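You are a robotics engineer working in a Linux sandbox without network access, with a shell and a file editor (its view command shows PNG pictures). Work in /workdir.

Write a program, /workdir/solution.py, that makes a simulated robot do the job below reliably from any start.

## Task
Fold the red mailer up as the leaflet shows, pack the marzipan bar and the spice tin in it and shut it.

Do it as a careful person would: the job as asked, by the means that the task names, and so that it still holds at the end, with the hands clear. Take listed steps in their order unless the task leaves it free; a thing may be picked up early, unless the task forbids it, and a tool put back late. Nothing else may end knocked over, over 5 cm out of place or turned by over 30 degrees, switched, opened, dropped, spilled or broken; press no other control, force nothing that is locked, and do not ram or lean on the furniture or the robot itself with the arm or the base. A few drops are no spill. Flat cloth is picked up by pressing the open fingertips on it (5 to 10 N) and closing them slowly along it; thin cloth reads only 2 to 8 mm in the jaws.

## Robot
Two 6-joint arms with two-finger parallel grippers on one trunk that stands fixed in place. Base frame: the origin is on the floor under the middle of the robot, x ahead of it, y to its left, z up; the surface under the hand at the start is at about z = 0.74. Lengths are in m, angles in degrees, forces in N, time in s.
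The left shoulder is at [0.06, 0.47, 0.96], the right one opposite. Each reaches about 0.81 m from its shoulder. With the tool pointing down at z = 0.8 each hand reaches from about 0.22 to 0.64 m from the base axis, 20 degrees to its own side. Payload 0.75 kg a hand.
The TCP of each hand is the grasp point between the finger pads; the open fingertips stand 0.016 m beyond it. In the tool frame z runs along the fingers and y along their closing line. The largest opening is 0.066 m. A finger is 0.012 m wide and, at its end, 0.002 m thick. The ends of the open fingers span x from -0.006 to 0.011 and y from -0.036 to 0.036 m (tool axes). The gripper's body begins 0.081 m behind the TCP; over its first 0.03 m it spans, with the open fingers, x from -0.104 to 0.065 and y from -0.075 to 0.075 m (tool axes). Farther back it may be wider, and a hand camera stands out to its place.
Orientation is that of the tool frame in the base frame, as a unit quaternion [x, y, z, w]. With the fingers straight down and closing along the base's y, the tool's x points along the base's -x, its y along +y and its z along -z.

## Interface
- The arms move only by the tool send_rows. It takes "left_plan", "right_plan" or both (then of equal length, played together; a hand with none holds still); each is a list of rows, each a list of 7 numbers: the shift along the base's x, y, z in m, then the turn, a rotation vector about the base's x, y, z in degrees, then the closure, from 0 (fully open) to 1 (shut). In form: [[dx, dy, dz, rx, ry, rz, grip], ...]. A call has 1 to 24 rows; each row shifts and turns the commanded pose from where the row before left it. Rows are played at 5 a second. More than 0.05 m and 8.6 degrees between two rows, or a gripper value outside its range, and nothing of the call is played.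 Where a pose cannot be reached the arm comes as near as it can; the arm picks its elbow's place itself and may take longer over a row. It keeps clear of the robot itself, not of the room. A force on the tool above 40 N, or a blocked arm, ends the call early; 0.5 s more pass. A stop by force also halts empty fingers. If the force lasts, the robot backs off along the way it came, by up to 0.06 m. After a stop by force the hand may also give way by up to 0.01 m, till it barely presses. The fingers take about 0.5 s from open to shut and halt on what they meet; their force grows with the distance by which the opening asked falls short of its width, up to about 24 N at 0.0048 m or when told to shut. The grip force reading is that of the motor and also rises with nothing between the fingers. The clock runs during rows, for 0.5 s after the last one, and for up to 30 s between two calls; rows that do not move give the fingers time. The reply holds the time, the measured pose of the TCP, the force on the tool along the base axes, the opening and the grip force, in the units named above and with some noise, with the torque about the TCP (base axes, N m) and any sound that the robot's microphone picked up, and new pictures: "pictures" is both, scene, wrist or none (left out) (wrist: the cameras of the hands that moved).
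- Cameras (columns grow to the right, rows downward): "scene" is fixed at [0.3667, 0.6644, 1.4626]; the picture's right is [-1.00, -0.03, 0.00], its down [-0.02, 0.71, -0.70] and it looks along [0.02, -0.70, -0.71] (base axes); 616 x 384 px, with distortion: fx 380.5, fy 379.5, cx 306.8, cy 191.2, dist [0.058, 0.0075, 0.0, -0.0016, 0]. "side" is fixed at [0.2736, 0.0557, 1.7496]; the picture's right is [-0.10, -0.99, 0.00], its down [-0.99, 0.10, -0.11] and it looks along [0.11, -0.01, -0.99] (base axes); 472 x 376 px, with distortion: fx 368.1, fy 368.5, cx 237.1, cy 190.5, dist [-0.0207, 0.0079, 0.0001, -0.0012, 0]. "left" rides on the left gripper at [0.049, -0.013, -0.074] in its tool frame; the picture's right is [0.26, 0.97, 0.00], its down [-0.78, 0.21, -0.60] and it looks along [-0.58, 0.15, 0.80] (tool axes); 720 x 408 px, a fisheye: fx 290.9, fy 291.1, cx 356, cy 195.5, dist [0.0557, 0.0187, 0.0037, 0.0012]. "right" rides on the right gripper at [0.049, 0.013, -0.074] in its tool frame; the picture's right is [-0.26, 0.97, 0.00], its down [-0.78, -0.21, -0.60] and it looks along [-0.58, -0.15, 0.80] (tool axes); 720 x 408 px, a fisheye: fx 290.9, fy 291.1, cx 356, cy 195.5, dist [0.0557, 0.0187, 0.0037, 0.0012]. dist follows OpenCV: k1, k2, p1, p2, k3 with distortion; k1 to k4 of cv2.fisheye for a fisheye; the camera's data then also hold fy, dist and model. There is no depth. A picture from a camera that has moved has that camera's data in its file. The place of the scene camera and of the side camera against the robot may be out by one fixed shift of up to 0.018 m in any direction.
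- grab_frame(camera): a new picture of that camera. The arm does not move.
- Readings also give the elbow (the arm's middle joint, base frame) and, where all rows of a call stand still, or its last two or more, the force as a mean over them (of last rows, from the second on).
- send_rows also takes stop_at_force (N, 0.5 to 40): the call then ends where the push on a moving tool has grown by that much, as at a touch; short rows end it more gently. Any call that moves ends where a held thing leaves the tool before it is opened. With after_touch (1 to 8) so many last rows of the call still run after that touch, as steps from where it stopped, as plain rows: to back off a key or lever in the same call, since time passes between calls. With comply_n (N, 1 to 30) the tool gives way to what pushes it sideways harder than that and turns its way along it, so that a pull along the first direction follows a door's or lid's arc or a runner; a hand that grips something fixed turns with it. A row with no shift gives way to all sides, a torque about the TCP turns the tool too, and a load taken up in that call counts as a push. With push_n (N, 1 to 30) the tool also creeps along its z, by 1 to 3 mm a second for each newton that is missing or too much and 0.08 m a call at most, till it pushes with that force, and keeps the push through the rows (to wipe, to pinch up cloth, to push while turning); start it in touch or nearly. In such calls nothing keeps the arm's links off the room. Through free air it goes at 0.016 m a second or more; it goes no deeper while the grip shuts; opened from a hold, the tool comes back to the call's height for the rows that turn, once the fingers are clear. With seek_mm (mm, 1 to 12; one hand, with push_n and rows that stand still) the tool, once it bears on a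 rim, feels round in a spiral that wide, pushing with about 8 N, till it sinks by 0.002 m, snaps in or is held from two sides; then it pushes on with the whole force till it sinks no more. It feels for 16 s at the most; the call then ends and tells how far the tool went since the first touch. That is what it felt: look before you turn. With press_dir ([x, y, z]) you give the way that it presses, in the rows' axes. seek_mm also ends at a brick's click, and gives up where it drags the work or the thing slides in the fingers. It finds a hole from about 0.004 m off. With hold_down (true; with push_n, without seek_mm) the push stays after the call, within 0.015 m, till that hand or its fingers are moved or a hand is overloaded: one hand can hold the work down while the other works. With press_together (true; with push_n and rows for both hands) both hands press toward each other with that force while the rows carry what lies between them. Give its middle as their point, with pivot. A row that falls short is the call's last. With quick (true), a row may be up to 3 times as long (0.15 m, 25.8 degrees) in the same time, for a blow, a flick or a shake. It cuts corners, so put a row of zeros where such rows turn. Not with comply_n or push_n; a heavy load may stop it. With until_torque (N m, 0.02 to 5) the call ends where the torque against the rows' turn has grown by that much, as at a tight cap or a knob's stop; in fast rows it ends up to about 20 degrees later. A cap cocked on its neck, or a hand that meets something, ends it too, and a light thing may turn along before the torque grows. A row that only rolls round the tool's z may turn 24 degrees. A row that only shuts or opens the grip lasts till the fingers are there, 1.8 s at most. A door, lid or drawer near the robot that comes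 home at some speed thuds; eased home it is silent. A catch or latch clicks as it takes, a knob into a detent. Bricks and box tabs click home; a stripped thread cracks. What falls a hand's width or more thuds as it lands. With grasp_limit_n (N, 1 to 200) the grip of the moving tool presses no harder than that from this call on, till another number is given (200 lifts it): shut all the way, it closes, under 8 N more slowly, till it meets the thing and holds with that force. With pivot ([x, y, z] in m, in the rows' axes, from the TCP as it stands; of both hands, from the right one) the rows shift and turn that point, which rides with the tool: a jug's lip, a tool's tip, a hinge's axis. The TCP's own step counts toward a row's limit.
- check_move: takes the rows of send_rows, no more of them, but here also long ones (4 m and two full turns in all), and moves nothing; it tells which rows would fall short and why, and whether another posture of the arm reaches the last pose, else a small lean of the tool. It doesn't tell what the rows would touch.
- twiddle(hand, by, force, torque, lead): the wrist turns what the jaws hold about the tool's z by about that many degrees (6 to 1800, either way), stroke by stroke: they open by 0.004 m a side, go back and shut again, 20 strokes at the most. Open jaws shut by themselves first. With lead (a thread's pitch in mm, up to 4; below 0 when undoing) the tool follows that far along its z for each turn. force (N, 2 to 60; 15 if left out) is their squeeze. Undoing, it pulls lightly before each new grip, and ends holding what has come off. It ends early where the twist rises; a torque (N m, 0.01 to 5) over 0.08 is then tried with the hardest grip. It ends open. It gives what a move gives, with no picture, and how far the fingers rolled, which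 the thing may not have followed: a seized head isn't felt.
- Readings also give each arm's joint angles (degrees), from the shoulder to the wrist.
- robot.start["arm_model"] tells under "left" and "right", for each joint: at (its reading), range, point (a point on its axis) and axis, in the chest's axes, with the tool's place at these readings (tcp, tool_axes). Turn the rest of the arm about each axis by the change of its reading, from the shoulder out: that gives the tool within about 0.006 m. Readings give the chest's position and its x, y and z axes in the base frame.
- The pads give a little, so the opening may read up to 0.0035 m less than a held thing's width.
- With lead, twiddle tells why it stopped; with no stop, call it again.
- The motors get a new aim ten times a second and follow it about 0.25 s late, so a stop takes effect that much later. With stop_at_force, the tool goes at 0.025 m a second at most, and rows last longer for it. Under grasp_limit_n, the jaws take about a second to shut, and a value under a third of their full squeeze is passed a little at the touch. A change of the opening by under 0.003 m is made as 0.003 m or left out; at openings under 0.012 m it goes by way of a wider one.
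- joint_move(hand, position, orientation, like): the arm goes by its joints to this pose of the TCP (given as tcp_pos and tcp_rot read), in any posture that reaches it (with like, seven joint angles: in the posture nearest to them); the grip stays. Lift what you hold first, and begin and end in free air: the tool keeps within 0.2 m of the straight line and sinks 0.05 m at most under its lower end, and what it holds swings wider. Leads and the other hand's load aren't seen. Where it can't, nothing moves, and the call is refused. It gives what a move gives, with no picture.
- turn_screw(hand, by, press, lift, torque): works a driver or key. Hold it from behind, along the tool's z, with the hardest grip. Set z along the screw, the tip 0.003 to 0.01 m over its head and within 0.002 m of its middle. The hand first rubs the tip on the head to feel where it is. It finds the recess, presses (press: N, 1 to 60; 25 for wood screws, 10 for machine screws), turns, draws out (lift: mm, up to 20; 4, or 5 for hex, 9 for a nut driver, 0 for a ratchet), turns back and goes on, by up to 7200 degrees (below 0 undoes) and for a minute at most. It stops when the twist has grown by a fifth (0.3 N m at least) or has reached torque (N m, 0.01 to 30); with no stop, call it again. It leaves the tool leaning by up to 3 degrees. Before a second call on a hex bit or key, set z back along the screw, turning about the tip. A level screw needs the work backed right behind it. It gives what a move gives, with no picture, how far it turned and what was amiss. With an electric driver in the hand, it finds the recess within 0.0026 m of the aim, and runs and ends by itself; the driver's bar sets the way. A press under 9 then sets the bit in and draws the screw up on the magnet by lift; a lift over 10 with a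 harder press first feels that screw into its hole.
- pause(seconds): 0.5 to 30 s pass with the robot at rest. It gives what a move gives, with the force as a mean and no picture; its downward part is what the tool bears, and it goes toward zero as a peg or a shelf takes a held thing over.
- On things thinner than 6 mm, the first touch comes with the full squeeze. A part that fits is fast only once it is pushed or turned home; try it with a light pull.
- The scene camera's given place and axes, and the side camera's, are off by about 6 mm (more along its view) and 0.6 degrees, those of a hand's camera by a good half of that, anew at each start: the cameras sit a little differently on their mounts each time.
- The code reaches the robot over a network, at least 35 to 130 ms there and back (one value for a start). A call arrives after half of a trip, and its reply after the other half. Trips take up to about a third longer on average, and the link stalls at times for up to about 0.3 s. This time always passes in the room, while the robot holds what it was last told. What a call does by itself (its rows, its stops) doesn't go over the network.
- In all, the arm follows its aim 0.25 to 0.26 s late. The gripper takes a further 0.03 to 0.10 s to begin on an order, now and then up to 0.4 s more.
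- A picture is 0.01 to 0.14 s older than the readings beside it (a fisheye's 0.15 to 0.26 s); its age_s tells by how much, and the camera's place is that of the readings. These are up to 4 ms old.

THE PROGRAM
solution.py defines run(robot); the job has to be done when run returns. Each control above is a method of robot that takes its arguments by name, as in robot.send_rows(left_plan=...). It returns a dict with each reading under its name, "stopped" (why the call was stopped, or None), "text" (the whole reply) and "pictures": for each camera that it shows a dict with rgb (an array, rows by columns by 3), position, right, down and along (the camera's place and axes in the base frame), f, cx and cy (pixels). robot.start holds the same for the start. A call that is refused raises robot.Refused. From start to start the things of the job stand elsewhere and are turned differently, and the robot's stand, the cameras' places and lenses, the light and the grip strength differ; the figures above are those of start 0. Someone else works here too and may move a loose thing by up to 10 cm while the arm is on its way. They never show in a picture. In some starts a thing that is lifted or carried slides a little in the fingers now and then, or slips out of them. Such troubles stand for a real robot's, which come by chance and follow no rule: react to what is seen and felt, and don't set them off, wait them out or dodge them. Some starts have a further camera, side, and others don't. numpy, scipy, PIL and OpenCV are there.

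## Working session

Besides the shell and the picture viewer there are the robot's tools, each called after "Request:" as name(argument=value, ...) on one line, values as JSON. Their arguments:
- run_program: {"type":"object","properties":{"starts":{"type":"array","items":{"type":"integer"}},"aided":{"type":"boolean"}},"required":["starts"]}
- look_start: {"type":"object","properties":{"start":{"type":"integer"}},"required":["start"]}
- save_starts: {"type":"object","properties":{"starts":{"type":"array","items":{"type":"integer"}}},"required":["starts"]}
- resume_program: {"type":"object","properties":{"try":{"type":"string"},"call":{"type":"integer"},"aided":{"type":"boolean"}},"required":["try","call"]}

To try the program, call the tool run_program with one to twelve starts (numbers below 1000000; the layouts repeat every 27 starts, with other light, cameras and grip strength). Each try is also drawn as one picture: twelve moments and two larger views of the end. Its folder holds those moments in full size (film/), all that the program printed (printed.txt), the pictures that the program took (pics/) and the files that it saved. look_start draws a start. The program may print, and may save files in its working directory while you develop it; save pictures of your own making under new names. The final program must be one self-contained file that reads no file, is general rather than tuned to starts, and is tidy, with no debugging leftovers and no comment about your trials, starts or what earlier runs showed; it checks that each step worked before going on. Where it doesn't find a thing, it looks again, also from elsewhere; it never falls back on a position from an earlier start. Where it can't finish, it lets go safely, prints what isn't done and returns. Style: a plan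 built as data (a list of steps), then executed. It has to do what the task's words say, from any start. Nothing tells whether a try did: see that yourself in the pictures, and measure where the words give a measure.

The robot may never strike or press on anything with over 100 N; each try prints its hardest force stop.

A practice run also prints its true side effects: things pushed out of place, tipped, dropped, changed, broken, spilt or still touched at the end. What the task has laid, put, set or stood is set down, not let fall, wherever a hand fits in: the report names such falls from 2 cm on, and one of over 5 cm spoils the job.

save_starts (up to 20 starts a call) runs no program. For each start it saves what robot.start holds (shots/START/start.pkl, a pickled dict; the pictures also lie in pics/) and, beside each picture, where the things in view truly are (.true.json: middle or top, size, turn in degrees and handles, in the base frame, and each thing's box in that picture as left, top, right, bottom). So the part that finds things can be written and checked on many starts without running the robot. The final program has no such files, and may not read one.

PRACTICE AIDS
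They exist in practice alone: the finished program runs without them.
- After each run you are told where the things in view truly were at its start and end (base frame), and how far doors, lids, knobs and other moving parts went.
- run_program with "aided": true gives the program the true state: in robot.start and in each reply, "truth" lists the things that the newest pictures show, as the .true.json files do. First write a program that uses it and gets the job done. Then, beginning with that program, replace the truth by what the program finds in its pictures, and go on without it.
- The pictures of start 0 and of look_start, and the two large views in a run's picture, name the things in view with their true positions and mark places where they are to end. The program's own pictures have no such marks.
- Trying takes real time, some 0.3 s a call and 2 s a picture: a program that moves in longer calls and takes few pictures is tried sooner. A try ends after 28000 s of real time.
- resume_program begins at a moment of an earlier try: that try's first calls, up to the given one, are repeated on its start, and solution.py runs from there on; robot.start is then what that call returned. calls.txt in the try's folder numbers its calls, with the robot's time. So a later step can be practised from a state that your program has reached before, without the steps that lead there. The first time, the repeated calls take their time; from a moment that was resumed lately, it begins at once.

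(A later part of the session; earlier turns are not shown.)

```bash
cd /workdir && cat src/c_track.py src/d_rig.py src/e_work.py
```

```text
# ---------------------------------------------------------------- seeing

FINGER_END = np.array([[10.62, 8.85, 4], [9.27, 0.08, 16], [-1.12, 0, 16], [-5.3, 1.11, 4]])
TIP = np.array([4.0, 0, 16])


class View:
    """A hand camera's picture, with the arm's joint readings and a coarse sorting of its colours."""

    def __init__(self, hand, picture, q, opening):
        self.hand, self.picture, self.q, self.opening = hand, picture, q, opening
        rgb = cv2.GaussianBlur(picture['rgb'].astype(np.float32), (0, 0), 0.8)
        r, g, b = rgb.transpose(2, 0, 1)
        total = r + g + b + 30
        self.rgb, self.warmth = rgb, r - (g + b) / 2
        self.red = ((r - np.maximum(g, b)) / total > 0.13).astype(np.float32)
        self.table = (((b - r) / total > 0.04) & (total > 110)).astype(np.float32)

    def inside(self, pixels):
        height, width = self.red.shape
        off_centre = np.linalg.norm(pixels - [self.picture['cx'], self.picture['cy']], axis=-1)
        return (off_centre < 340) & (pixels > 4).all(-1) & (pixels < [width - 5, height - 5]).all(-1)


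def find_mount(view, mount):
    """How the camera sits shifted on its mount, from the outline of the open fingertips; and how well that fits."""
    points, ahead, finger = [], [], []
    for side in (-1, 1):
        corners = (FINGER_END + Y * view.opening / 2) * [1, side, 1]
        for a, b in zip(corners[:-1], corners[1:]):
            for share in np.linspace(0.12, 0.88, 9):
                points.append(a + share * (b - a))
                ahead.append(a + (share + 0.01) * (b - a))
                finger.append(side)
    points, ahead, finger = np.array(points), np.array(ahead), np.array(finger)

    def pixels(move, where=points):
        return to_pixels(view.picture, apply(inverse(mount), where - move))

    start = pixels(0)
    normals = unit((pixels(0, ahead) - start)[:, ::-1] * [1, -1])
    for side in (-1, 1):
        own = finger == side
        normals[own] *= np.sign(((start[own] - start[own].mean(0)) * normals[own]).sum())
    light = np.log(view.rgb.max(2) + 10)
    steps = np.arange(-12, 12.1, 0.8)
    moves = np.stack(np.meshgrid(steps, steps, steps[::2]), -1).reshape(-1, 3) @ mount[:3, :3].T
    tried = start[::2] + np.einsum('jpi,tj->tpi', np.array([pixels(e) - start for e in np.eye(3)])[:, ::2], moves)
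    contrast = sample(light, tried + 2.5 * normals[::2]) - sample(light, tried - 2.5 * normals[::2])
    move = moves[np.clip(contrast, -0.1, 0.35).mean(1).argmax()]
    for reach in (4, 2.5):
        along = np.linspace(-reach, reach, 17)
        start = pixels(move)
        rise = np.diff(np.exp(sample(light, start[:, None] + along[:, None] * normals[:, None])), axis=1)
        weight = np.clip(rise, 0, None)**3 + 1e-9
        seen = start + normals * (weight @ (along[1:] + along[:-1]) / 2 / weight.sum(1))[:, None]
        fit = least_squares(lambda m: ((pixels(m) - seen) * normals).sum(1), move, loss='cauchy', f_scale=0.5)
        move = fit.x
    return move, (abs(fit.fun) < 0.7).mean()


def twists(axes, points):
    """Per degree, the twists of turns about these axes through these points."""
    return np.c_[axes, np.cross(points, axes)] * RAD


def slides(directions):
    return np.c_[0 * directions, directions]


class Estimate:
    """What is known of the arms' true geometry, the mailer's place and its creases, with the uncertainty of it."""

    # Per arm: joint offsets, the base's shift and tilt, link lengths, the camera's turn and shift, its lens, edge bias.
    ARM = np.r_[[1.4] * 6, [3.0] * 3, [0.7] * 3, [2.0] * 2, [0.35] * 3, [0.4] * 3, 0.7, 0.5]
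    BOX = 2 * len(ARM)
    FOLD = BOX + 6

    def __init__(self, mounts):
        self.mounts = mounts
        self.mean = np.zeros(self.FOLD + len(CREASES))
        self.mean[self.BOX + 2] = TABLE
        self.cov = np.diag(np.r_[self.ARM, self.ARM, 15, 15, 0.05, 0.02, 0.02, 5, [0.1] * len(CREASES)]**2)

    def arm(self, hand):
        start = HANDS.index(hand) * len(self.ARM)
        return slice(start, start + len(self.ARM))

    def stand(self, hand):
        own = self.mean[self.arm(hand)]
        return shift(own[6:9]) @ spin(own[9:12], SHOULDER[hand])

    def tool(self, hand, q):
        """Where the tool truly is at these joint readings."""
        own = self.mean[self.arm(hand)]
        return self.stand(hand) @ forward(hand, q + own[:6], own[12:14])[0]

    def joints(self, hand, pose):
        """The joint readings at which the tool truly is at this pose."""
        own = self.mean[self.arm(hand)]
        return backward(hand, inverse(self.stand(hand)) @ pose, own[12:14]) - own[:6]

    def camera(self, view):
        own = self.mean[self.arm(view.hand)]
        return self.tool(view.hand, view.q) @ shift(own[17:20]) @ spin(own[14:17], TIP) @ self.mounts[view.hand]

    @property
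    def box(self):
        place = self.mean[self.BOX:self.FOLD]
        return shift(place[:3]) @ spin([*place[3:5], 0]) @ spin(Z * place[5])

    @property
    def angles(self):
        return dict(zip(CREASES, self.mean[self.FOLD:]))

    def forget(self, index, spread, value=None):
        self.cov[index, :] = self.cov[:, index] = 0
        self.cov[index, index] = spread**2
        if value is not None:
            self.mean[index] = value

    def expect(self, crease, angle, spread):
        self.forget(self.FOLD + CREASES.index(crease), spread, angle)

    def loosen(self, distance, turn):
        """The mailer may have slid by about this much."""
        for index, spread in ((0, distance), (1, distance), (5, turn)):
            self.cov[self.BOX + index, self.BOX + index] += spread**2

    def camera_twists(self, view):
        own, stand = self.mean[self.arm(view.hand)], self.stand(view.hand)
        pose, axes, points = forward(view.hand, view.q + own[:6], own[12:14])
        pose, axes, points = stand @ pose, axes @ stand[:3, :3].T, apply(stand, points)
        return np.vstack([twists(axes, points), slides(np.eye(3)), twists(np.eye(3), points[0]),
                          slides(unit(np.diff(points[1:4], axis=0))),
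                          twists(pose[:3, :3].T, apply(pose, TIP)), slides(pose[:3, :3].T)])

    def outline(self, view, eye):
        """The points of the mailer's edges that stand against the background, with their normals in the picture."""
        poses = {name: self.box @ pose for name, pose in fold_up(self.angles).items()}
        points, along, outward, owner = [], [], [], []
        for name, panel in PANELS.items():
            for height, face in ((0, -Z), (CARD, Z)):
                points.append(apply(poses[name], panel.rim + Z * height))
                along.append(np.cross(panel.outward, Z) @ poses[name][:3, :3].T)
                outward.append((panel.outward + face) @ poses[name][:3, :3].T)
                owner += [name] * len(panel.rim)
        points, along, outward, owner = np.vstack(points), np.vstack(along), np.vstack(outward), np.array(owner)
        pixels = self.pixels(view, eye, points)
        normals = unit((self.pixels(view, eye, points + along) - pixels)[:, ::-1] * [1, -1])
        normals *= np.sign(((self.pixels(view, eye, points + outward) - pixels) * normals).sum(1))[:, None]
        keep = np.flatnonzero(view.inside(pixels))
        centre, scale = self.lens(view)
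        for beyond in (0.3, 3, 6):
            rays = to_rays(view.picture, (pixels + beyond * normals - centre)[keep] / scale + centre) @ eye[:3, :3].T
            free = np.ones(len(keep), bool)
            for name, panel in PANELS.items():
                back = inverse(poses[name])
                free &= np.isinf(panel.entry(apply(back, eye[:3, 3]), rays @ back[:3, :3].T))
            keep = keep[free]
        return points[keep], pixels[keep], normals[keep], owner[keep], poses

    def lens(self, view):
        return np.array([view.picture['cx'], view.picture['cy']]), 1 + self.mean[self.arm(view.hand)][20] / 100

    def pixels(self, view, eye, points):
        centre, scale = self.lens(view)
        return (to_pixels(view.picture, apply(inverse(eye), points)) - centre) * scale + centre

    def compare(self, view, eye, reach):
        """How far the seen outline lies from the expected one, and how that changes with the estimate and the eye."""
        points, pixels, normals, owner, poses = self.outline(view, eye)
        steps = np.arange(-reach - 4, reach + 4.1)
        line = pixels[:, None] + steps[:, None] * normals[:, None]
        red, table = sample(view.red, line) > 0.5, (sample(view.table, line) > 0.5) & view.inside(line)
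        border = red[:, 1:-7] & red[:, 3:-5] & ~red[:, 4:-4] & table[:, 7:-1] & table[:, 8:]
        best = np.where(border, abs(steps[4:-4] - 0.5), np.inf).argmin(1)
        found = border.any(1)
        near = steps[4:-4][best, None] - 0.5 + np.linspace(-3, 3, 13)
        drop = -np.diff(sample(view.warmth, pixels[:, None] + near[..., None] * normals[:, None]), axis=1)
        weight = np.clip(drop, 0, None)**2 + 1e-6
        gap = (weight * (near[:, 1:] + near[:, :-1]) / 2).sum(1) / weight.sum(1)
        points, pixels, normals, owner, gap = (a[found] for a in (points, pixels, normals, owner, gap))
        slope = np.stack([((self.pixels(view, eye, points + e * 0.1) - pixels) * normals).sum(1) * 10
                          for e in np.eye(3)], 1)
        wrench = np.c_[np.cross(points, slope), slope]
        rates = np.zeros((len(points), len(self.mean)))
        rates[:, self.arm(view.hand)] = np.c_[-wrench @ self.camera_twists(view).T,
                                              ((pixels - self.lens(view)[0]) * normals).sum(1) / 100, gap * 0 + 1]
        rates[:, self.BOX:self.FOLD] = wrench @ np.vstack([slides(np.eye(3)), twists(np.eye(3), self.box[:3, 3])]).T
        for name in set(owner):
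            crease = name
            while crease != 'floor':
                panel, pose = PANELS[crease], poses[crease]
                twist = twists(pose[None, :3, :3] @ panel.axis, apply(pose, panel.crease))[0]
                rates[owner == name, self.FOLD + CREASES.index(crease)] = wrench[owner == name] @ twist
                crease = panel.parent
        wobble = -wrench @ np.vstack([slides(np.eye(3)), twists(np.eye(3), eye[:3, 3])]).T
        return gap - self.mean[self.arm(view.hand)][21], rates, wobble, pixels, normals, owner

    def update(self, views, reaches=(30, 20, 12, 8, 5, 4, 3), wobble=(0.3, 0.12)):
        """Fits the estimate to these pictures; returns the outline points that each bears out."""
        size = len(self.mean)
        prior = np.r_[self.mean, np.zeros(6 * len(views))]
        state = prior.copy()
        certainty = np.diag(np.r_[np.zeros(size), np.tile(np.repeat(wobble, 3), len(views))**-2.0])
        certainty[:size, :size] = np.linalg.inv(self.cov)
        for reach in reaches:
            normal, pull, borne = certainty.copy(), certainty @ (prior - state), []
            for i, view in enumerate(views):
                own, eye = np.r_[size + 6 * i:size + 6 * i + 6], self.camera(view)
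                eye = shift(state[own[:3]]) @ spin(state[own[3:]], eye[:3, 3]) @ eye
                gap, rates, wobbles, pixels, normals, owner = self.compare(view, eye, reach)
                rates, columns = np.c_[rates, wobbles], np.r_[:size, own]
                weight = 1 / (1 + (gap / (reach / 3))**2)**2 / (1.5 + reach / 3)**2
                normal[np.ix_(columns, columns)] += rates.T @ (rates * weight[:, None])
                pull[columns] += rates.T @ (gap * weight)
                borne.append((pixels, normals, gap, owner))
            state += np.linalg.solve(normal, pull)
            self.mean = state[:size].copy()
        self.cov = np.linalg.inv(normal)[:size, :size]
        self.wobbles = state[size:].reshape(-1, 6)
        return borne


# ---------------------------------------------------------------- moving

FULL_OPENING = 66.0
STIFFNESS = np.array([1.3, 4.3, 3.8, 1.1, 1.0, 0.15])  # N m a degree
SHOULDER_END = 80.8
MIRROR = np.diag([1.0, -1, 1, 1])


class Trouble(Exception):
    """A step cannot go on as planned."""


class Aim:
    """A true pose of the tool, with the opening of its fingers and the force that it is to press with."""

    def __init__(self, pose, opening, force=(0, 0, 0)):
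        self.pose, self.opening, self.force = pose, opening, np.array(force, float)


def other(hand):
    return HANDS[1 - HANDS.index(hand)]


def heading(azimuth, dip):
    return np.array([cos(dip) * cos(azimuth), cos(dip) * sin(azimuth), -sin(dip)])


def tool_at(point, along, camera_side=-X, part=TIP):
    """The tool's pose with this part of it at a point, its fingers along one direction and its camera toward another."""
    along = unit(along)
    across = unit(np.cross(along, camera_side))
    pose = np.eye(4)
    pose[:3, :3] = np.c_[np.cross(across, along), across, along]
    pose[:3, 3] = point - pose[:3, :3] @ part
    return pose


def friction_band(hand, q):
    """For waist, shoulder and elbow: by how much each sags under the arm's weight, and trails a moving command."""
    pose, axes, points = forward(hand, q)
    reach = np.linalg.norm((np.vstack([points[2:4], apply(pose, -110 * Z)]) - points[0])[:, :2], axis=1) / 100
    shoulder, elbow = reach @ [0.86, 0.36, 0.88], reach @ [-1.24, 0.36, 0.88]
    return np.array([0, 0.01 * shoulder, 0.21 * elbow]), np.array([0.13, 0.22 + 0.08 * shoulder, 0.44])


def tip_rates(hand, q):
    """How the fingertips move for a degree of each joint."""
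    pose, axes, points = forward(hand, q)
    return np.cross(axes, apply(pose, TIP) - points).T * RAD


class Rig:
    """Moves the arms along true poses, making up for the joints' friction and give."""

    def __init__(self, robot):
        self.robot, self.estimate, self.holder = robot, None, None
        self.bias = {hand: np.zeros(3) for hand in HANDS}
        self.sent, self.trend, self.goal, self.force, self.load = {}, {}, {}, {}, {}
        self.take(robot.start)
        self.opening = dict(self.width)
        self.start_anew(HANDS)

    def take(self, reply):
        self.reply = reply
        self.q = {hand: backward(hand, read_pose(reply, hand)) for hand in HANDS}
        self.width = {hand: reply[hand + '_gripper_width'] * 1000 for hand in HANDS}

    def start_anew(self, hands):
        """Takes the present place of these hands as the commanded one."""
        for hand in hands:
            self.sent[hand], self.goal[hand] = read_pose(self.reply, hand), self.q[hand]
            self.trend[hand], self.force[hand], self.load[hand] = np.zeros((3, 3))

    def tool(self, hand):
        return self.estimate.tool(hand, self.q[hand])

    def aimed(self, hand):
        return Aim(self.estimate.tool(hand, self.goal[hand]), self.opening[hand], self.force[hand])

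    def miss(self, hand):
        """How far the fingertips are from their aim."""
        return apply(self.tool(hand), TIP) - apply(self.aimed(hand).pose, TIP)

    def joint_miss(self, hand):
        return np.linalg.solve(tip_rates(hand, self.goal[hand])[:, :3], self.miss(hand))

    def rows(self, hand, stations):
        """Rows that lead the joints through these stations, each with readings, opening and force."""
        rows, place = [], self.goal[hand][:3] + self.joint_miss(hand) * (not self.force[hand].any())
        for q, opening, force in stations:
            moving = abs(q[:3] - place) > 0.04
            self.trend[hand][moving] = np.sign(q[:3] - place)[moving]
            place[moving] = q[:3][moving]
            sag, trail = friction_band(hand, q)
            command = q + (force + self.load[hand]) @ tip_rates(hand, q) / RAD / 1000 / STIFFNESS
            command[:3] += self.trend[hand] * trail - sag + self.bias[hand]
            command[1] = min(command[1], SHOULDER_END)
            pose = forward(hand, command)[0]
            rows.append([*(pose[:3, 3] - self.sent[hand][:3, 3]) / 1000,
                         *rotation_vector(pose @ inverse(self.sent[hand])), 1 - opening / FULL_OPENING])
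            self.sent[hand], self.goal[hand], self.opening[hand], self.force[hand] = pose, q, opening, force
        return np.array(rows)

    def send(self, stations, **options):
        """Plays the stations; a holder stays where it presses and bears the other hand's sideways push."""
        holder = self.holder
        if holder and holder not in stations:
            stations[holder] = [(self.goal[holder], self.opening[holder],
                                 self.force[holder] * Z - (force + self.load[other(holder)]) * [1, 1, 0])
                                for _, _, force in stations[other(holder)]]
        count = max(map(len, stations.values()))
        rows = {hand: self.rows(hand, own + own[-1:] * (count - len(own))) for hand, own in stations.items()}
        parts = np.ceil(np.max([np.linalg.norm(own[:, span], axis=1) / most + 1e-9 for own in rows.values()
                                for span, most in ((slice(3), 0.048), (slice(3, 6), 8.3))], 0)).astype(int)
        for own in rows.values():
            own[:, :6] /= parts[:, None]
            own[:, 6] = np.clip(own[:, 6], 0, 1)
        rows = {hand: np.repeat(own, parts, 0).tolist() for hand, own in rows.items()}
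        for first in range(0, parts.sum(), 24):
            plans = {hand + '_plan': own[first:first + 24] for hand, own in rows.items()}
            self.take(self.robot.send_rows(**plans, **options))
            if self.reply['stopped']:
                self.start_anew(HANDS)
                self.holder = None
                raise Trouble(f"a move was stopped ({self.reply['stopped']})")

    def stations(self, paths, pace):
        """The stations that lead each hand's fingertips straight from aim to aim, by so many mm a row."""
        count = max(map(len, paths.values()))
        paths = {hand: [self.aimed(hand), *own, *own[-1:] * (count - len(own))] for hand, own in paths.items()}
        stations = {hand: [] for hand in paths}
        for leg in range(count):
            ends = {hand: [aim.pose @ shift(TIP) for aim in own[leg:leg + 2]] for hand, own in paths.items()}
            steps = max(max(np.linalg.norm((b - a)[:3, 3]) / pace, np.linalg.norm(rotation_vector(b @ inverse(a)))
                            / min(pace, 6)) for a, b in ends.values())
            for share in np.linspace(0, 1, int(steps) + 2)[1:]:
                for hand, own in paths.items():
                    a, b = own[leg:leg + 2]
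                    stations[hand].append((self.estimate.joints(hand, blend(*ends[hand], share) @ shift(-TIP)),
                                           a.opening + (b.opening - a.opening) * share,
                                           a.force + (b.force - a.force) * share))
        return stations

    def follow(self, paths, pace=6.0, **options):
        """Moves softly: a hand gives way to what it meets."""
        for hand in paths:
            self.force[hand], self.load[hand] = self.force[hand] + self.load[hand], np.zeros(3)
        self.send(self.stations(paths, pace), **options)

    def drive(self, paths, limit, pace=5.0, rows=3):
        """Moves firmly: every few rows each hand takes up, with up to so many N, the load that holds it back."""
        stations = self.stations(paths, pace)
        for first in range(0, max(map(len, stations.values())), rows):
            self.send({hand: own[first:first + rows] for hand, own in stations.items()})
            for hand in paths:
                rates, pressing = tip_rates(hand, self.goal[hand]), unit(self.force[hand])
                across = np.eye(3) - np.outer(pressing, pressing)
                give = rates / STIFFNESS @ rates.T / RAD / 1000
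                load = self.load[hand] - 0.8 * across @ np.linalg.solve(give, across @ self.miss(hand))
                self.load[hand] = load * min(1, limit / (np.linalg.norm(load) + 1e-9))

    def swing(self, aims):
        """Takes each hand to its aim by its joints, through free air."""
        goals = {hand: self.estimate.joints(hand, aim.pose) for hand, aim in aims.items()}
        steps = max((abs(goals[hand] - self.q[hand]) / [3.5, 3.5, 4.5, 9, 7, 10]).max() for hand in aims)
        shares = np.linspace(0, 1, int(steps) + 3)[1:]
        shares = (shares + (1 - cos(shares * 180)) / 2) / 2
        self.load.update({hand: np.zeros(3) for hand in aims})
        self.send({hand: [(self.q[hand] + (goals[hand] - self.q[hand]) * share, aim.opening, np.zeros(3))
                          for share in shares] for hand, aim in aims.items()})
        self.learn(aims, 0.3)

    def learn(self, hands, gain):
        """Corrects the later commands by what these free hands have missed their aims by."""
        for hand in hands:
            self.bias[hand] = np.clip(self.bias[hand] - gain * self.joint_miss(hand), -0.8, 0.8)

    def settle(self, hands, within=1.0):
        """Corrects free hands till their fingertips are where they were aimed."""
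        for _ in range(3):
            off = [hand for hand in hands if np.linalg.norm(self.miss(hand)) > within]
            if not off:
                return
            self.learn(off, 0.7)
            self.send({hand: [(self.goal[hand], self.opening[hand], np.zeros(3))] * 2 for hand in off})

    def look(self, hand):
        picture = self.robot.grab_frame(camera=hand)['pictures'][hand]
        return View(hand, picture, self.q[hand], self.width[hand])


# ---------------------------------------------------------------- working on the mailer
# Poses and forces are written for the left hand, in the mailer's axes; the right hand takes their mirror image.

LOWER = np.array([4.0, FULL_OPENING / 2, 16])


def stance(point, azimuth, dip, roll=-90, below=0):
    """The tool's pose by its fingers' heading; at roll 0 its camera is underneath, at -90 to its right.

    The point lies so far from the fingertips' middle toward the lower finger."""
    along = heading(azimuth, dip)
    camera_side = apply(spin(along * roll), heading(azimuth, dip + 90))
    return tool_at(point, along, camera_side, TIP - Y * below * np.sign(roll))


def aim_in(frame, hand, pose, opening=0, force=(0, 0, 0)):
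    if hand == 'right':
        pose, force = MIRROR @ pose @ MIRROR, MIRROR[:3, :3] @ force
    return Aim(frame @ pose, opening, frame[:3, :3] @ force)


def moved(aim, by, force=(0, 0, 0)):
    return Aim(shift(by) @ aim.pose, aim.opening, force)


def resting(x, y, azimuth, dip, roll=-45, height=CARD):
    """The pose of the shut fingers standing on a level face."""
    pose = stance([x, y, height], azimuth, dip, roll)
    return shift(Z * (height - apply(pose, FINGER_END[1:3])[:, 2].min())) @ pose
```

```bash
cd /workdir && cat dev/dbg.py dev/steps.py dev/x4.py
```

```text
# ======================= development only
import pickle, builtins, base64, zlib, time
np.set_printoptions(precision=1, suppress=True, linewidth=200, formatter={'float': lambda v: '%.1f' % v, 'int': str})
_log = open('log.txt','w')
def log(*a): builtins.print(*a, file=_log, flush=True)
SHORT = {'front wall':'F','back wall':'B','lid':'lid','tuck flap':'tuck'}
for _a in ('left','right'):
    for _b,_c in (('front ear','fe'),('back ear','be'),('outer wall','o'),('wall top','t'),('inner wall','i'),('lid wing','w')): SHORT[_a+' '+_b]=_a[0].upper()+_c
LONG = {v: k.replace('front wall','front').replace('back wall','back').replace(' flap','').replace('outer wall','outer').replace('inner wall','inner').replace('wall top','top').replace('lid wing','wing') for k, v in SHORT.items()}
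def things(r):
    T = r.get('truth') or []
    return T['things'] if isinstance(T, dict) else T
def ang(r): return {SHORT[t['name'][11:]]:t['now'] for t in things(r) if 'now' in t}
def tr(r, keys=None):
    m = [t for t in things(r) if t['name']=='red mailer']; a = ang(r)
    m = '(%.0f,%.0f,%.0f y%.0f t%s)' % (*np.array(m[0]['centre'])*1000, m[0]['yaw']+90, m[0]['tilt']) if m else ''
    return m+' '+' '.join('%s=%.1f' % (k, a[k]) for k in (keys or sorted(a)) if k in a and (keys or abs(a[k])>0.5))
class Spy:
    def __init__(s, robot): s.r = robot; s.start = robot.start; s.Refused = robot.Refused; s.n = 0; s.rig = None; s.hist = []
    def __getattr__(s, k):
        def f(**a):
            s.n += 1; r = getattr(s.r, k)(**a)
            for l in r.get('text','').split('\n'):
                if not l.startswith(('left_','right_','time_s','chest','left joints','right joints')) and k != 'grab_frame' and l: log('   TEXT', l[:200])
            if s.rig and 'left_tcp_pos' in r:
                s.hist.append((s.n, {h: (s.rig.sent[h], s.rig.goal[h], s.rig.force[h], s.rig.trend[h].copy(), s.rig.bias[h]) for h in HANDS}, {k: v for k, v in r.items() if k not in ('pictures','text')})); pickle.dump(s.hist, open('hist.pkl','wb'))
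            return r
        return f
def keep(rig, name):
    d = {k: v for k, v in vars(rig).items() if k not in ('robot','reply','estimate')}
    pickle.dump((d, vars(rig.estimate), rig.robot.n), open('state_%s.pkl' % name,'wb')); log('KEPT', name, 'call', rig.robot.n, 't', rig.reply['time_s'])
def restore(rig, blob):
    d, e, n = pickle.loads(zlib.decompress(base64.b64decode(blob)))
    vars(rig).update(d); rig.take(rig.robot.start); rig.estimate = Estimate(e['mounts']); vars(rig.estimate).update(e); rig.robot.n = n; rig.robot.rig = rig
def save_view(rig, v, tag):
    pickle.dump((v.hand, v.picture, v.q, v.opening, vars(rig.estimate), rig.reply.get('truth'), dict(rig.q), dict(rig.width)), open('view_%03d_%s.pkl' % (rig.robot.n, tag),'wb'))
def rep(rig, h, tag='', keys=None, part=TIP):
    B = inverse(rig.estimate.box)
    log(tag, h[0], 'tip', apply(B@rig.tool(h), part), 'miss', B[:3,:3]@rig.miss(h), 'F', np.round(rig.reply[h+'_ft_force']).astype(int), 'L', np.round(B[:3,:3]@rig.load[h]).astype(int), tr(rig.reply, keys))
def sided(h, pose): return pose if h == 'left' else MIRROR@pose@MIRROR
def calibrate(rig):
    rig.robot.rig = rig
    s = rig.robot.start
    mounts = {h: inverse(read_pose(s,h))@camera_pose(s['pictures'][h]) for h in HANDS}
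    E = rig.estimate = Estimate(mounts); V = []
    m = [t for t in things(s) if t['name']=='red mailer'][0]
    E.mean[E.BOX:E.BOX+2] = np.array(m['centre'][:2])*1000; E.mean[E.BOX+5] = m['yaw']+90
    for p, d, c in (((270,130,900),(-60,80),(-1,0,0)), ((300,170,830),(-90,35),(-1,0,0)), ((350,150,830),(-150,70),(-0.3,1,0)), ((350,130,830),(-10,70),(-1,-0.5,0))):
        rig.swing({h: Aim(sided(h, tool_at(p, heading(*d), c)), 66) for h in HANDS})
        log('miss', *[rig.miss(h) for h in HANDS])
        V += [rig.look(h) for h in HANDS]
    for h in HANDS:
        f = [find_mount(v, mounts[h]) for v in V if v.hand == h]; mounts[h] = shift(np.median([x[0] for x in f], 0))@mounts[h]
    res = E.update(V, reaches=(40,30,20,12,8,5,4,3,3))
    log([len(r[2]) for r in res], [round(float(np.median(abs(r[2]))),2) for r in res], E.mean[E.BOX:E.FOLD], tr(s))
    for v in V: save_view(rig, v, 'cal%d' % V.index(v))
    keep(rig, 'cal')
def folded(aim, **folds): aim.folds = {k.replace('_',' '): v for k, v in folds.items()}; return aim
def watch(rig, tag, hands=HANDS):
    E = rig.estimate; V = [rig.look(h) for h in hands]
    for v in V: save_view(rig, v, tag+v.hand[0])
    for k, v in ang(rig.reply).items(): E.expect(LONG[k], v, 1.5)
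    res = E.update(V); log('WATCH', tag, [len(r[2]) for r in res], E.mean[E.BOX:E.FOLD], {k: round(float(v)) for k, v in E.angles.items() if abs(v) > 2}, tr(rig.reply))
def shot(rig, *cams):
    for c in cams or ('scene',): rig.robot.grab_frame(camera=c)
def resumed(robot):
    rig = Rig(Spy(robot)); t = robot.start['time_s']; p = robot.start['left_tcp_pos']
    restore(rig, STATES[min(STATES, key=lambda k: abs(k[0]-t)+abs(k[1]-p[0])*100)]); return rig
def need(rig, key, lo, hi=999):
    a = ang(rig.reply).get(key)
    if a is not None and not lo <= a <= hi: raise SystemExit('ABORT %s=%s' % (key, a))
HOLD = 17
KEYS = ['B','lid','Lw','Lbe','F']
def lower(opening): return np.array([4, opening/2, 16.])
def upper(opening): return np.array([4, -opening/2, 16.])
def on(panel, x, y, z=0, **angles): return apply(fold_up({k.replace('_',' '): v for k, v in angles.items()})[panel], [x,y,z])
def press_down(rig, holds, force):
    rig.follow({h: [moved(a, 10*Z), moved(a, 4*Z), a]+[moved(a, 0*Z, -force*s*Z) for s in (0.3,0.55,0.8,1)] for h, a in holds.items()}, pace=8)
def above(aim, by=70): return moved(aim, 12*Z-by*aim.pose[:3,2])
def hold(rig, hand, aim, force=HOLD):
    press_down(rig, {hand: aim}, force); rig.holder = hand
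def let_go(rig, hands, rise=40):
    rig.holder = None
    rig.follow({h: [moved(rig.aimed(h), 0*Z), moved(rig.aimed(h), rise*Z)] for h in hands}, pace=10)
def watch_pose(rig):
    rig.swing({h: aim_in(rig.estimate.box, h, stance([-25,190,125], -90, 68, 180), 66) for h in HANDS})
def drag(rig, goal, frame, spot):
    E = rig.estimate; B = E.box
    down = {h: aim_in(frame, h, spot) for h in HANDS}
    rig.swing({h: moved(a, 40*Z) for h, a in down.items()})
    press_down(rig, down, 8)
    tips = {h: apply(inverse(B)@down[h].pose, TIP) for h in HANDS}
    rig.drive({h: [moved(down[h], apply(blend(B, goal, s), tips[h])-apply(B, tips[h]), -8*Z) for s in (0.25,0.5,0.75,1,1,1,1)] for h in HANDS}, 7, pace=7, rows=4)
    for h in HANDS: rep(rig, h, 'drag', ['B'])
    E.mean[E.BOX:E.BOX+2] = goal[:2,3]; E.mean[E.BOX+5] = rotation_vector(goal)[2]; E.loosen(5, 2)
    let_go(rig, HANDS)
def lift_edge(rig, hand, hinge, width, keys, under, opening, dip=76, push=6.5, lift=3, most=45, roll=-90, aside=0):
    """hinge: frame whose y points from the crease to the edge; under: azimuth, dip and roll of the finger that goes under"""
    frame = rig.estimate.box@sided(hand, hinge)
    at = lambda y, z, f=(0,0,0), x=0: aim_in(frame, hand, stance([x,y,z], -90, dip, roll, 15), 30, f)
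    low = lambda y, z, f=(0,0,0): aim_in(frame, hand, stance([aside,y,z], *under, opening/2), opening, f)
    tip = lambda roll=roll, below=15: apply(sided(hand, inverse(frame)@rig.tool(hand)), TIP-Y*below*np.sign(roll))
    for attempt in range(3):
        rig.swing({hand: at(width+8, 45)})
        rig.follow({hand: [at(width+4, 6)]}, pace=10); rig.settle([hand])
        rig.follow({hand: [at(width+3, 0.5), at(width+3, 0.5, (0,0,-1.5))]}, pace=3)
        z0 = tip()[2]; log('down', tip())
        rig.follow({hand: [at(width-1, z0, (0,-push,0))]*3}, pace=1.5)
        x, r = tip()[:2]; log('seat', tip(), tr(rig.reply, keys))
        arc = lambda a, r, f, up=0: at(r*cos(a), z0+r*sin(a), apply(spin(X*a), [0,-f,up]), x)
        out = []
        for a in np.array([0.06,0.18,0.35,0.55,0.77,1])*most:
            rig.drive({hand: [arc(a, r, push, lift*min(1, a/7))]}, lift, pace=4, rows=5)
            t = tip()-z0*Z; reached = np.arctan2(t[2],t[1])/RAD
            out.append('(%.1f %.1f a%.1f %s)' % (t[0]-x, np.hypot(t[1],t[2])-r, reached, tr(rig.reply, keys[:1]).split('=')[-1]))
            if np.hypot(t[1],t[2]) < r-6: break
        log('arc', *out)
        rig.follow({hand: [arc(a*.7,r,3), arc(a*.6,r+10,0), at(r+18, z0+40)]}, pace=6)
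        rig.swing({hand: low(r+18, z0+35)})
        rig.follow({hand: [low(r+10, z0+10), low(r+5, z0+4)]}, pace=8); rig.settle([hand])
        log('off', tip(under[2], opening/2), tr(rig.reply, keys))
        rig.drive({hand: [low(r-6, z0+3.5)]}, 4, pace=3)
        rig.follow({hand: [low(r-6, z0, (0,0,-2))]}, pace=2)
        t = tip(under[2], opening/2); log('under', t, tr(rig.reply, keys))
        if t[1] < r-3 and t[2] < z0+1.6 or rig.reply is None: return z0
        rig.follow({hand: [low(r+5, z0+6), low(r+18, z0+35)]}, pace=6)
    raise Trouble('edge')
def get_under(rig, hand, low, width, depth, spot, force, keys, by=11, height=3.5):
    """low(y, z): aim of the finger that goes under an edge at y = width"""
    E = rig.estimate; B = E.box; helper = other(hand); A = {k: E.angles[k] for k in ('back','lid')}; by += max(0, A['back']-66)
    def at(turn, off):
        a = aim_in(B, helper, stance(apply(spin(Y*turn,[57,0,0]), on('lid',195,25,CARD+off, **A)), -30,52,-20)); return a
    rig.swing({helper: at(0,45), hand: low(width+20,35)})
    rig.follow({helper: [at(0,8), at(0,0), at(by/2,0), at(by,0)], hand: [low(width+12,10), low(width+8,height+1)]}, pace=7)
    rig.settle([hand]); rep(rig, hand, 'tipped', keys)
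    rig.follow({hand: [low(width-depth,height)]}, pace=4); rep(rig, hand, 'in', keys)
    rig.follow({helper: [at(by/2,0), at(0,0), at(0,45)]}, pace=8)
    rig.swing({helper: above(spot, 90)}); rep(rig, hand, 'rested', keys)
    hold(rig, helper, spot, force); rep(rig, hand, 'held', keys); E.expect('back', min(A['back'], 66), 3)
def behind(b, r, y, phi, gam):
    u=np.array([cos(b),0,sin(b)]); n=np.array([sin(b),0,-cos(b)]); s=cos(gam)*(cos(phi)*Y+sin(phi)*n)+sin(gam)*u
    return tool_at(np.array([56.5,y,1.4])+r*u+1.4*n,-s,-u,LOWER)
def back1(rig):
    E = rig.estimate; B = E.box; L = lambda *a: aim_in(B, 'left', *a); R = lambda *a: aim_in(B, 'right', *a)
    spot = R(resting(175,45, -60, 55, -65))
    rig.swing({'right': above(spot)}); hold(rig, 'right', spot, 14)
    z0 = 1+lift_edge(rig, 'left', shift([186,87,0]), 52.2, ['Lw'], (-90,35,-90), 66)
    spot = R(resting(-32,44, -71, 46, -105))
    let_go(rig, ['right'], 25); rig.follow({'right': [moved(spot, 25*Z)]}, pace=15); hold(rig, 'right', spot)
    K = [(3,125,112,-35,0),(8,110,84,-32,0),(20,88,80,-25,5),(45,80,80,-10,12),(70,78,80,3,18),(90,72,80,14,20),(107,68,80,30,22)]
    P = [folded(L(behind(*k), 66), back=k[0], left_wing=max(12,-k[3])) for k in K]
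    rig.drive({'left': [folded(L(stance([186,128,z0+2.5], -90, 35, below=33), 66), left_wing=15)]}, 4, pace=3); rep(rig,'left','under',KEYS,LOWER)
    rig.drive({'left': P}, 10, pace=7); rep(rig,'left','top',KEYS,LOWER)
    rig.drive({'left': [P[-2], P[-3]]}, 10, pace=10)
    rig.follow({'left': [folded(L(behind(44,80,80,-8,12), 66), back=52), L(behind(44,80,160,-8,12), 66), L(behind(60,120,200,-10,30), 66)]}, pace=10); rep(rig,'left','rest',KEYS,LOWER)
    let_go(rig, ['right'])
    E.expect('back', 50, 6); E.expect('lid', 1, 3); E.expect('left wing', 12, 5); E.expect('left back ear', 0, 3); E.loosen(2,1)
def back2(rig, top=151):
    E = rig.estimate; B = E.box; L = lambda *a: aim_in(B, 'left', *a); R = lambda *a: aim_in(B, 'right', *a)
    spot = R(resting(-38,-10, -5, 43, 75))
    rig.swing({'right': moved(spot, 40*Z), 'left': L(behind(50,100,200,-5,20), 66)})
    hold(rig, 'right', spot)
    rig.follow({'left': [L(behind(44,74,160,-6,14), 66), L(behind(44,70,80,-6,14), 66)]}, pace=10)
    K = [(54,68,80,-6,14),(70,64,80,3,18),(90,62,80,18,22),(105,61,80,32,22),(124,60,80,46,22),(136,60,80,56,20),(top,60,80,65,15)]
    P = [folded(L(behind(*k), 66), back=k[0]) for k in K]
    rig.drive({'left': P[:5]}, 16, pace=7); rep(rig,'left','124',KEYS,LOWER)
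    rig.drive({'left': P[3::-1]}, 16, pace=12); rep(rig,'left','off',KEYS,LOWER)
    spot = R(resting(-106,-20, -20, 43, 75))
    let_go(rig, ['right'], 12); rig.follow({'right': [moved(spot, 12*Z)]}, pace=15); hold(rig, 'right', spot, 14)
    for k, a in zip(K[1:], P[1:]):
        rig.drive({'left': [a]}, 16, pace=7); rep(rig,'left',str(k[0]),KEYS,LOWER)
    rig.drive({'left': P[-1:]}, 16); rep(rig,'left','top',KEYS,LOWER)
    rig.drive({'left': P[5:1:-1]}, 16, pace=12)
    rig.follow({'left': [folded(L(behind(64,64,80,0,18), 66), back=78), L(behind(64,90,170,0,18), 66)]}, pace=10); rep(rig,'left','rest',KEYS,LOWER)
    let_go(rig, ['right']); E.expect('back', 78, 6); E.expect('lid', 0, 3); E.loosen(2,1)
def front(rig, h='right', y=-18, top=147, az=-5, roll=90, SP=(28,77,-85,42.5,120)):
    E = rig.estimate; B = E.box; L = lambda *a: aim_in(B, h, *a); R = lambda *a: aim_in(B, other(h), *a)
    keys = ['F','B','Lfe','Rfe']; part = lower(44) if (h == 'left') == (roll < 0) else upper(44)
    spot = R(resting(*SP))
    get_under(rig, h, lambda r, z: L(stance([-56.5-r,y,z], az, 54, roll, 33), 66), 60, 10, spot, 16, keys)
    at = lambda p, dip, w=44: L(stance(p, az, dip, roll, below=w/2), w)
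    K = [(20,54,52),(45,52,52),(70,52,52),(95,52,52),(120,52,54),(140,52,56),(top,52,58)]
    P = [folded(at(on('front', -56.5-r, y, front=b), dip), front=b) for b, r, dip in K]
    for k, a in zip(K, P):
        rig.drive({h: [a]}, 16, pace=6); rep(rig,h,str(k[0]),keys,part)
    rig.drive({h: P[-1:]}, 16); rep(rig,h,'top',keys,part); shot(rig)
    rig.drive({h: P[5:2:-1]}, 16, pace=12)
    rig.follow({h: [folded(at(on('front', -108.5, y, front=64), 52), front=78), moved(at(on('front', -108.5, y, front=64), 52), [-20,0,50])]}, pace=10); rep(rig,h,'rest',keys,part)
    let_go(rig, [other(h)], 10); rig.follow({other(h): [above(spot)]}, pace=15); need(rig,'F',70); E.expect('front', 78, 6); E.loosen(2,1)
def square(rig):
    E = rig.estimate
    drag(rig, shift([335,0,TABLE]), shift(E.box[:3,3]), resting(40,85, -70, 55, -65)); watch_pose(rig); watch(rig, 'A'); keep(rig, 'A')
def first(rig):
    E = rig.estimate
    back1(rig); watch_pose(rig); watch(rig, 'half'); keep(rig, 'half')
    drag(rig, shift([472,0,TABLE])@spin(Z*15), E.box, resting(-28,130, -90, 55, -110)); watch_pose(rig); watch(rig, 'B'); keep(rig, 'B')
def walls(rig):
    back2(rig); watch_pose(rig); watch(rig, 'back'); keep(rig, 'back')
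    front(rig); watch_pose(rig); watch(rig, 'walls'); keep(rig, 'walls')

CENTRE = (14,30,-48,71,-143)
def ear(rig, h, which, top=165):
    E = rig.estimate; B = E.box; L = lambda *a: aim_in(B, h, *a); name = 'left %s ear' % which; own = '%s %s ear' % (h, which)
    keys = ['F','B',h[0].upper()+'fe',h[0].upper()+'be']; s = 1 if which == 'back' else -1; wall = E.angles[which]
    def at(psi, turn, dip, lean=0, d=38, r=22, off=1.5):
        p = on(name, s*(56.5+r), 95+d, -off, **{which: wall+lean, name: psi})
        return folded(L(stance(p, -90+s*turn, dip, 90)), **{own: psi, which: wall+lean})
    start = at(0,-6 if s > 0 else 0,42,0,36,22,18)
    rig.swing({h: above(start, 60)}); rig.follow({h: [start]}, pace=12)
    K = [(25,-4 if s > 0 else 0,42,4),(55,0,42,4),(90,4,42,0),(120,8,42,-3),(145,12,42,-6),(top,17,42,-9)]
    for k in K:
        rig.drive({h: [at(*k)]}, 8, pace=6); rep(rig,h,own+str(k[0]),keys)
    rig.drive({h: [at(*K[-1])]}, 8); rep(rig,h,'top',keys)
    out = at(76,0,44,0,38,24); out.folds[own] = 92
    rig.follow({h: [at(*K[3]), out, moved(out, B[:3,:3]@[0,(30 if h == 'left' else -30),40])]}, pace=10); rep(rig,h,'rest',keys)
    need(rig, keys[2+(s>0)], 65); E.expect(own, 92, 8)
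def ears(rig, order=('back','front')):
    E = rig.estimate
    for h in HANDS[::-1]:
        spot = aim_in(E.box, other(h), resting(*CENTRE))
        rig.swing({other(h): above(spot, 90), h: aim_in(E.box, h, stance([0,190,90], -90, 45, 90))}); hold(rig, other(h), spot, 13)
        for which in order: ear(rig, h, which)
        shot(rig)
        let_go(rig, [other(h)], 10); rig.follow({other(h): [above(spot, 90)]}, pace=15); E.loosen(2,1)
        watch_pose(rig); watch(rig, 'ears'+h); keep(rig, 'ears'+h)
def to_c(rig):
    drag(rig, shift([412,0,TABLE]), rig.estimate.box, resting(0,132, -90, 55, 120)); watch_pose(rig); watch(rig, 'C'); keep(rig, 'C')

def chain(phi, theta): return {'left outer': phi, 'left top': theta/2, 'left inner': theta/2}
def side(rig, h, tilt=(0,10), x=-10, roll=-90, az=-90):
    E = rig.estimate; B = E.box; L = lambda *a: aim_in(B, h, *a); H = h[0].upper()
    keys = ['F','B',H+'o',H+'t',H+'i',H+'fe',H+'be']
    fold = lambda a, phi, theta: folded(a, **{k.replace('left', h): v for k, v in chain(phi, theta).items()})
    spot = aim_in(B, other(h), resting(*CENTRE))
    shut = lambda p, dip=43: L(stance(p, az, dip, roll), 0)
    get_under(rig, h, lambda r, z: shut([x,r,z]), 228, 6, spot, 14, keys, by=14)
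    rig.drive({h: [fold(shut([x,215,12]), 4, 18)]}, 4, pace=4); rep(rig,h,'under',keys)
    for phi, theta, s, dip in ((12,28,46,43),(28,40,42,40),(44,52,40,37),(52,62,40,35)):
        rig.drive({h: [fold(shut(on('left inner', x, 168+s, -1.5, **chain(phi, theta)), dip), phi, theta)]}, 8, pace=7); rep(rig,h,'%d %d' % (phi, theta),keys)
    def straddle(phi, theta, r, s, off=0, squeeze=0):
        a, b = on('left outer', x, 98.3+r, -off, **chain(phi, theta)), on('left inner', x, 168+s, -0.5, **chain(phi, theta))
        across = unit(a-b); mid = (a+b)/2
        dip = np.degrees(np.arctan2(across[1], -across[2])); pose = stance(mid, -90, dip, roll)
        return fold(L(spin(-across*np.interp(dip, (30,80), tilt), mid)@pose, np.linalg.norm(a-b)-squeeze), phi, theta)
    for k in ((52,62,56,40,22),(62,80,50,43,3),(76,88,50,45),(88,96,48,45),(90,120,35,45),(90,145,24,45),(90,165,19,45)):
        rig.drive({h: [straddle(*k)]}, 8, pace=6); rep(rig,h,str(k[:2]),keys)
    shot(rig); keep(rig, 'roll'+h)
    last = straddle(90,180,18,45); last.opening = 0
    rig.follow({h: [last]*4}, pace=2); rep(rig,h,'pinch w%.1f' % rig.width[h],keys); keep(rig, 'pinch'+h)
    last = moved(last, 0*Z); last.opening = 30
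    rig.follow({h: [last]*3}); rep(rig,h,'open',keys)
    rig.follow({h: [above(last, 50)]}, pace=10); rep(rig,h,'away',keys)
    let_go(rig, [other(h)], 10); rig.follow({other(h): [above(spot, 90)]}, pace=15); E.loosen(2,1)
    for k in chain(0,0): E.expect(k.replace('left', h), 90, 3)
def run(robot):
    rig = resumed(robot)
    front(rig); watch_pose(rig); watch(rig, 'walls'); keep(rig, 'walls'); to_c(rig); ears(rig); side(rig, 'right'); watch_pose(rig); watch(rig, 'right'); keep(rig, 'right')
```

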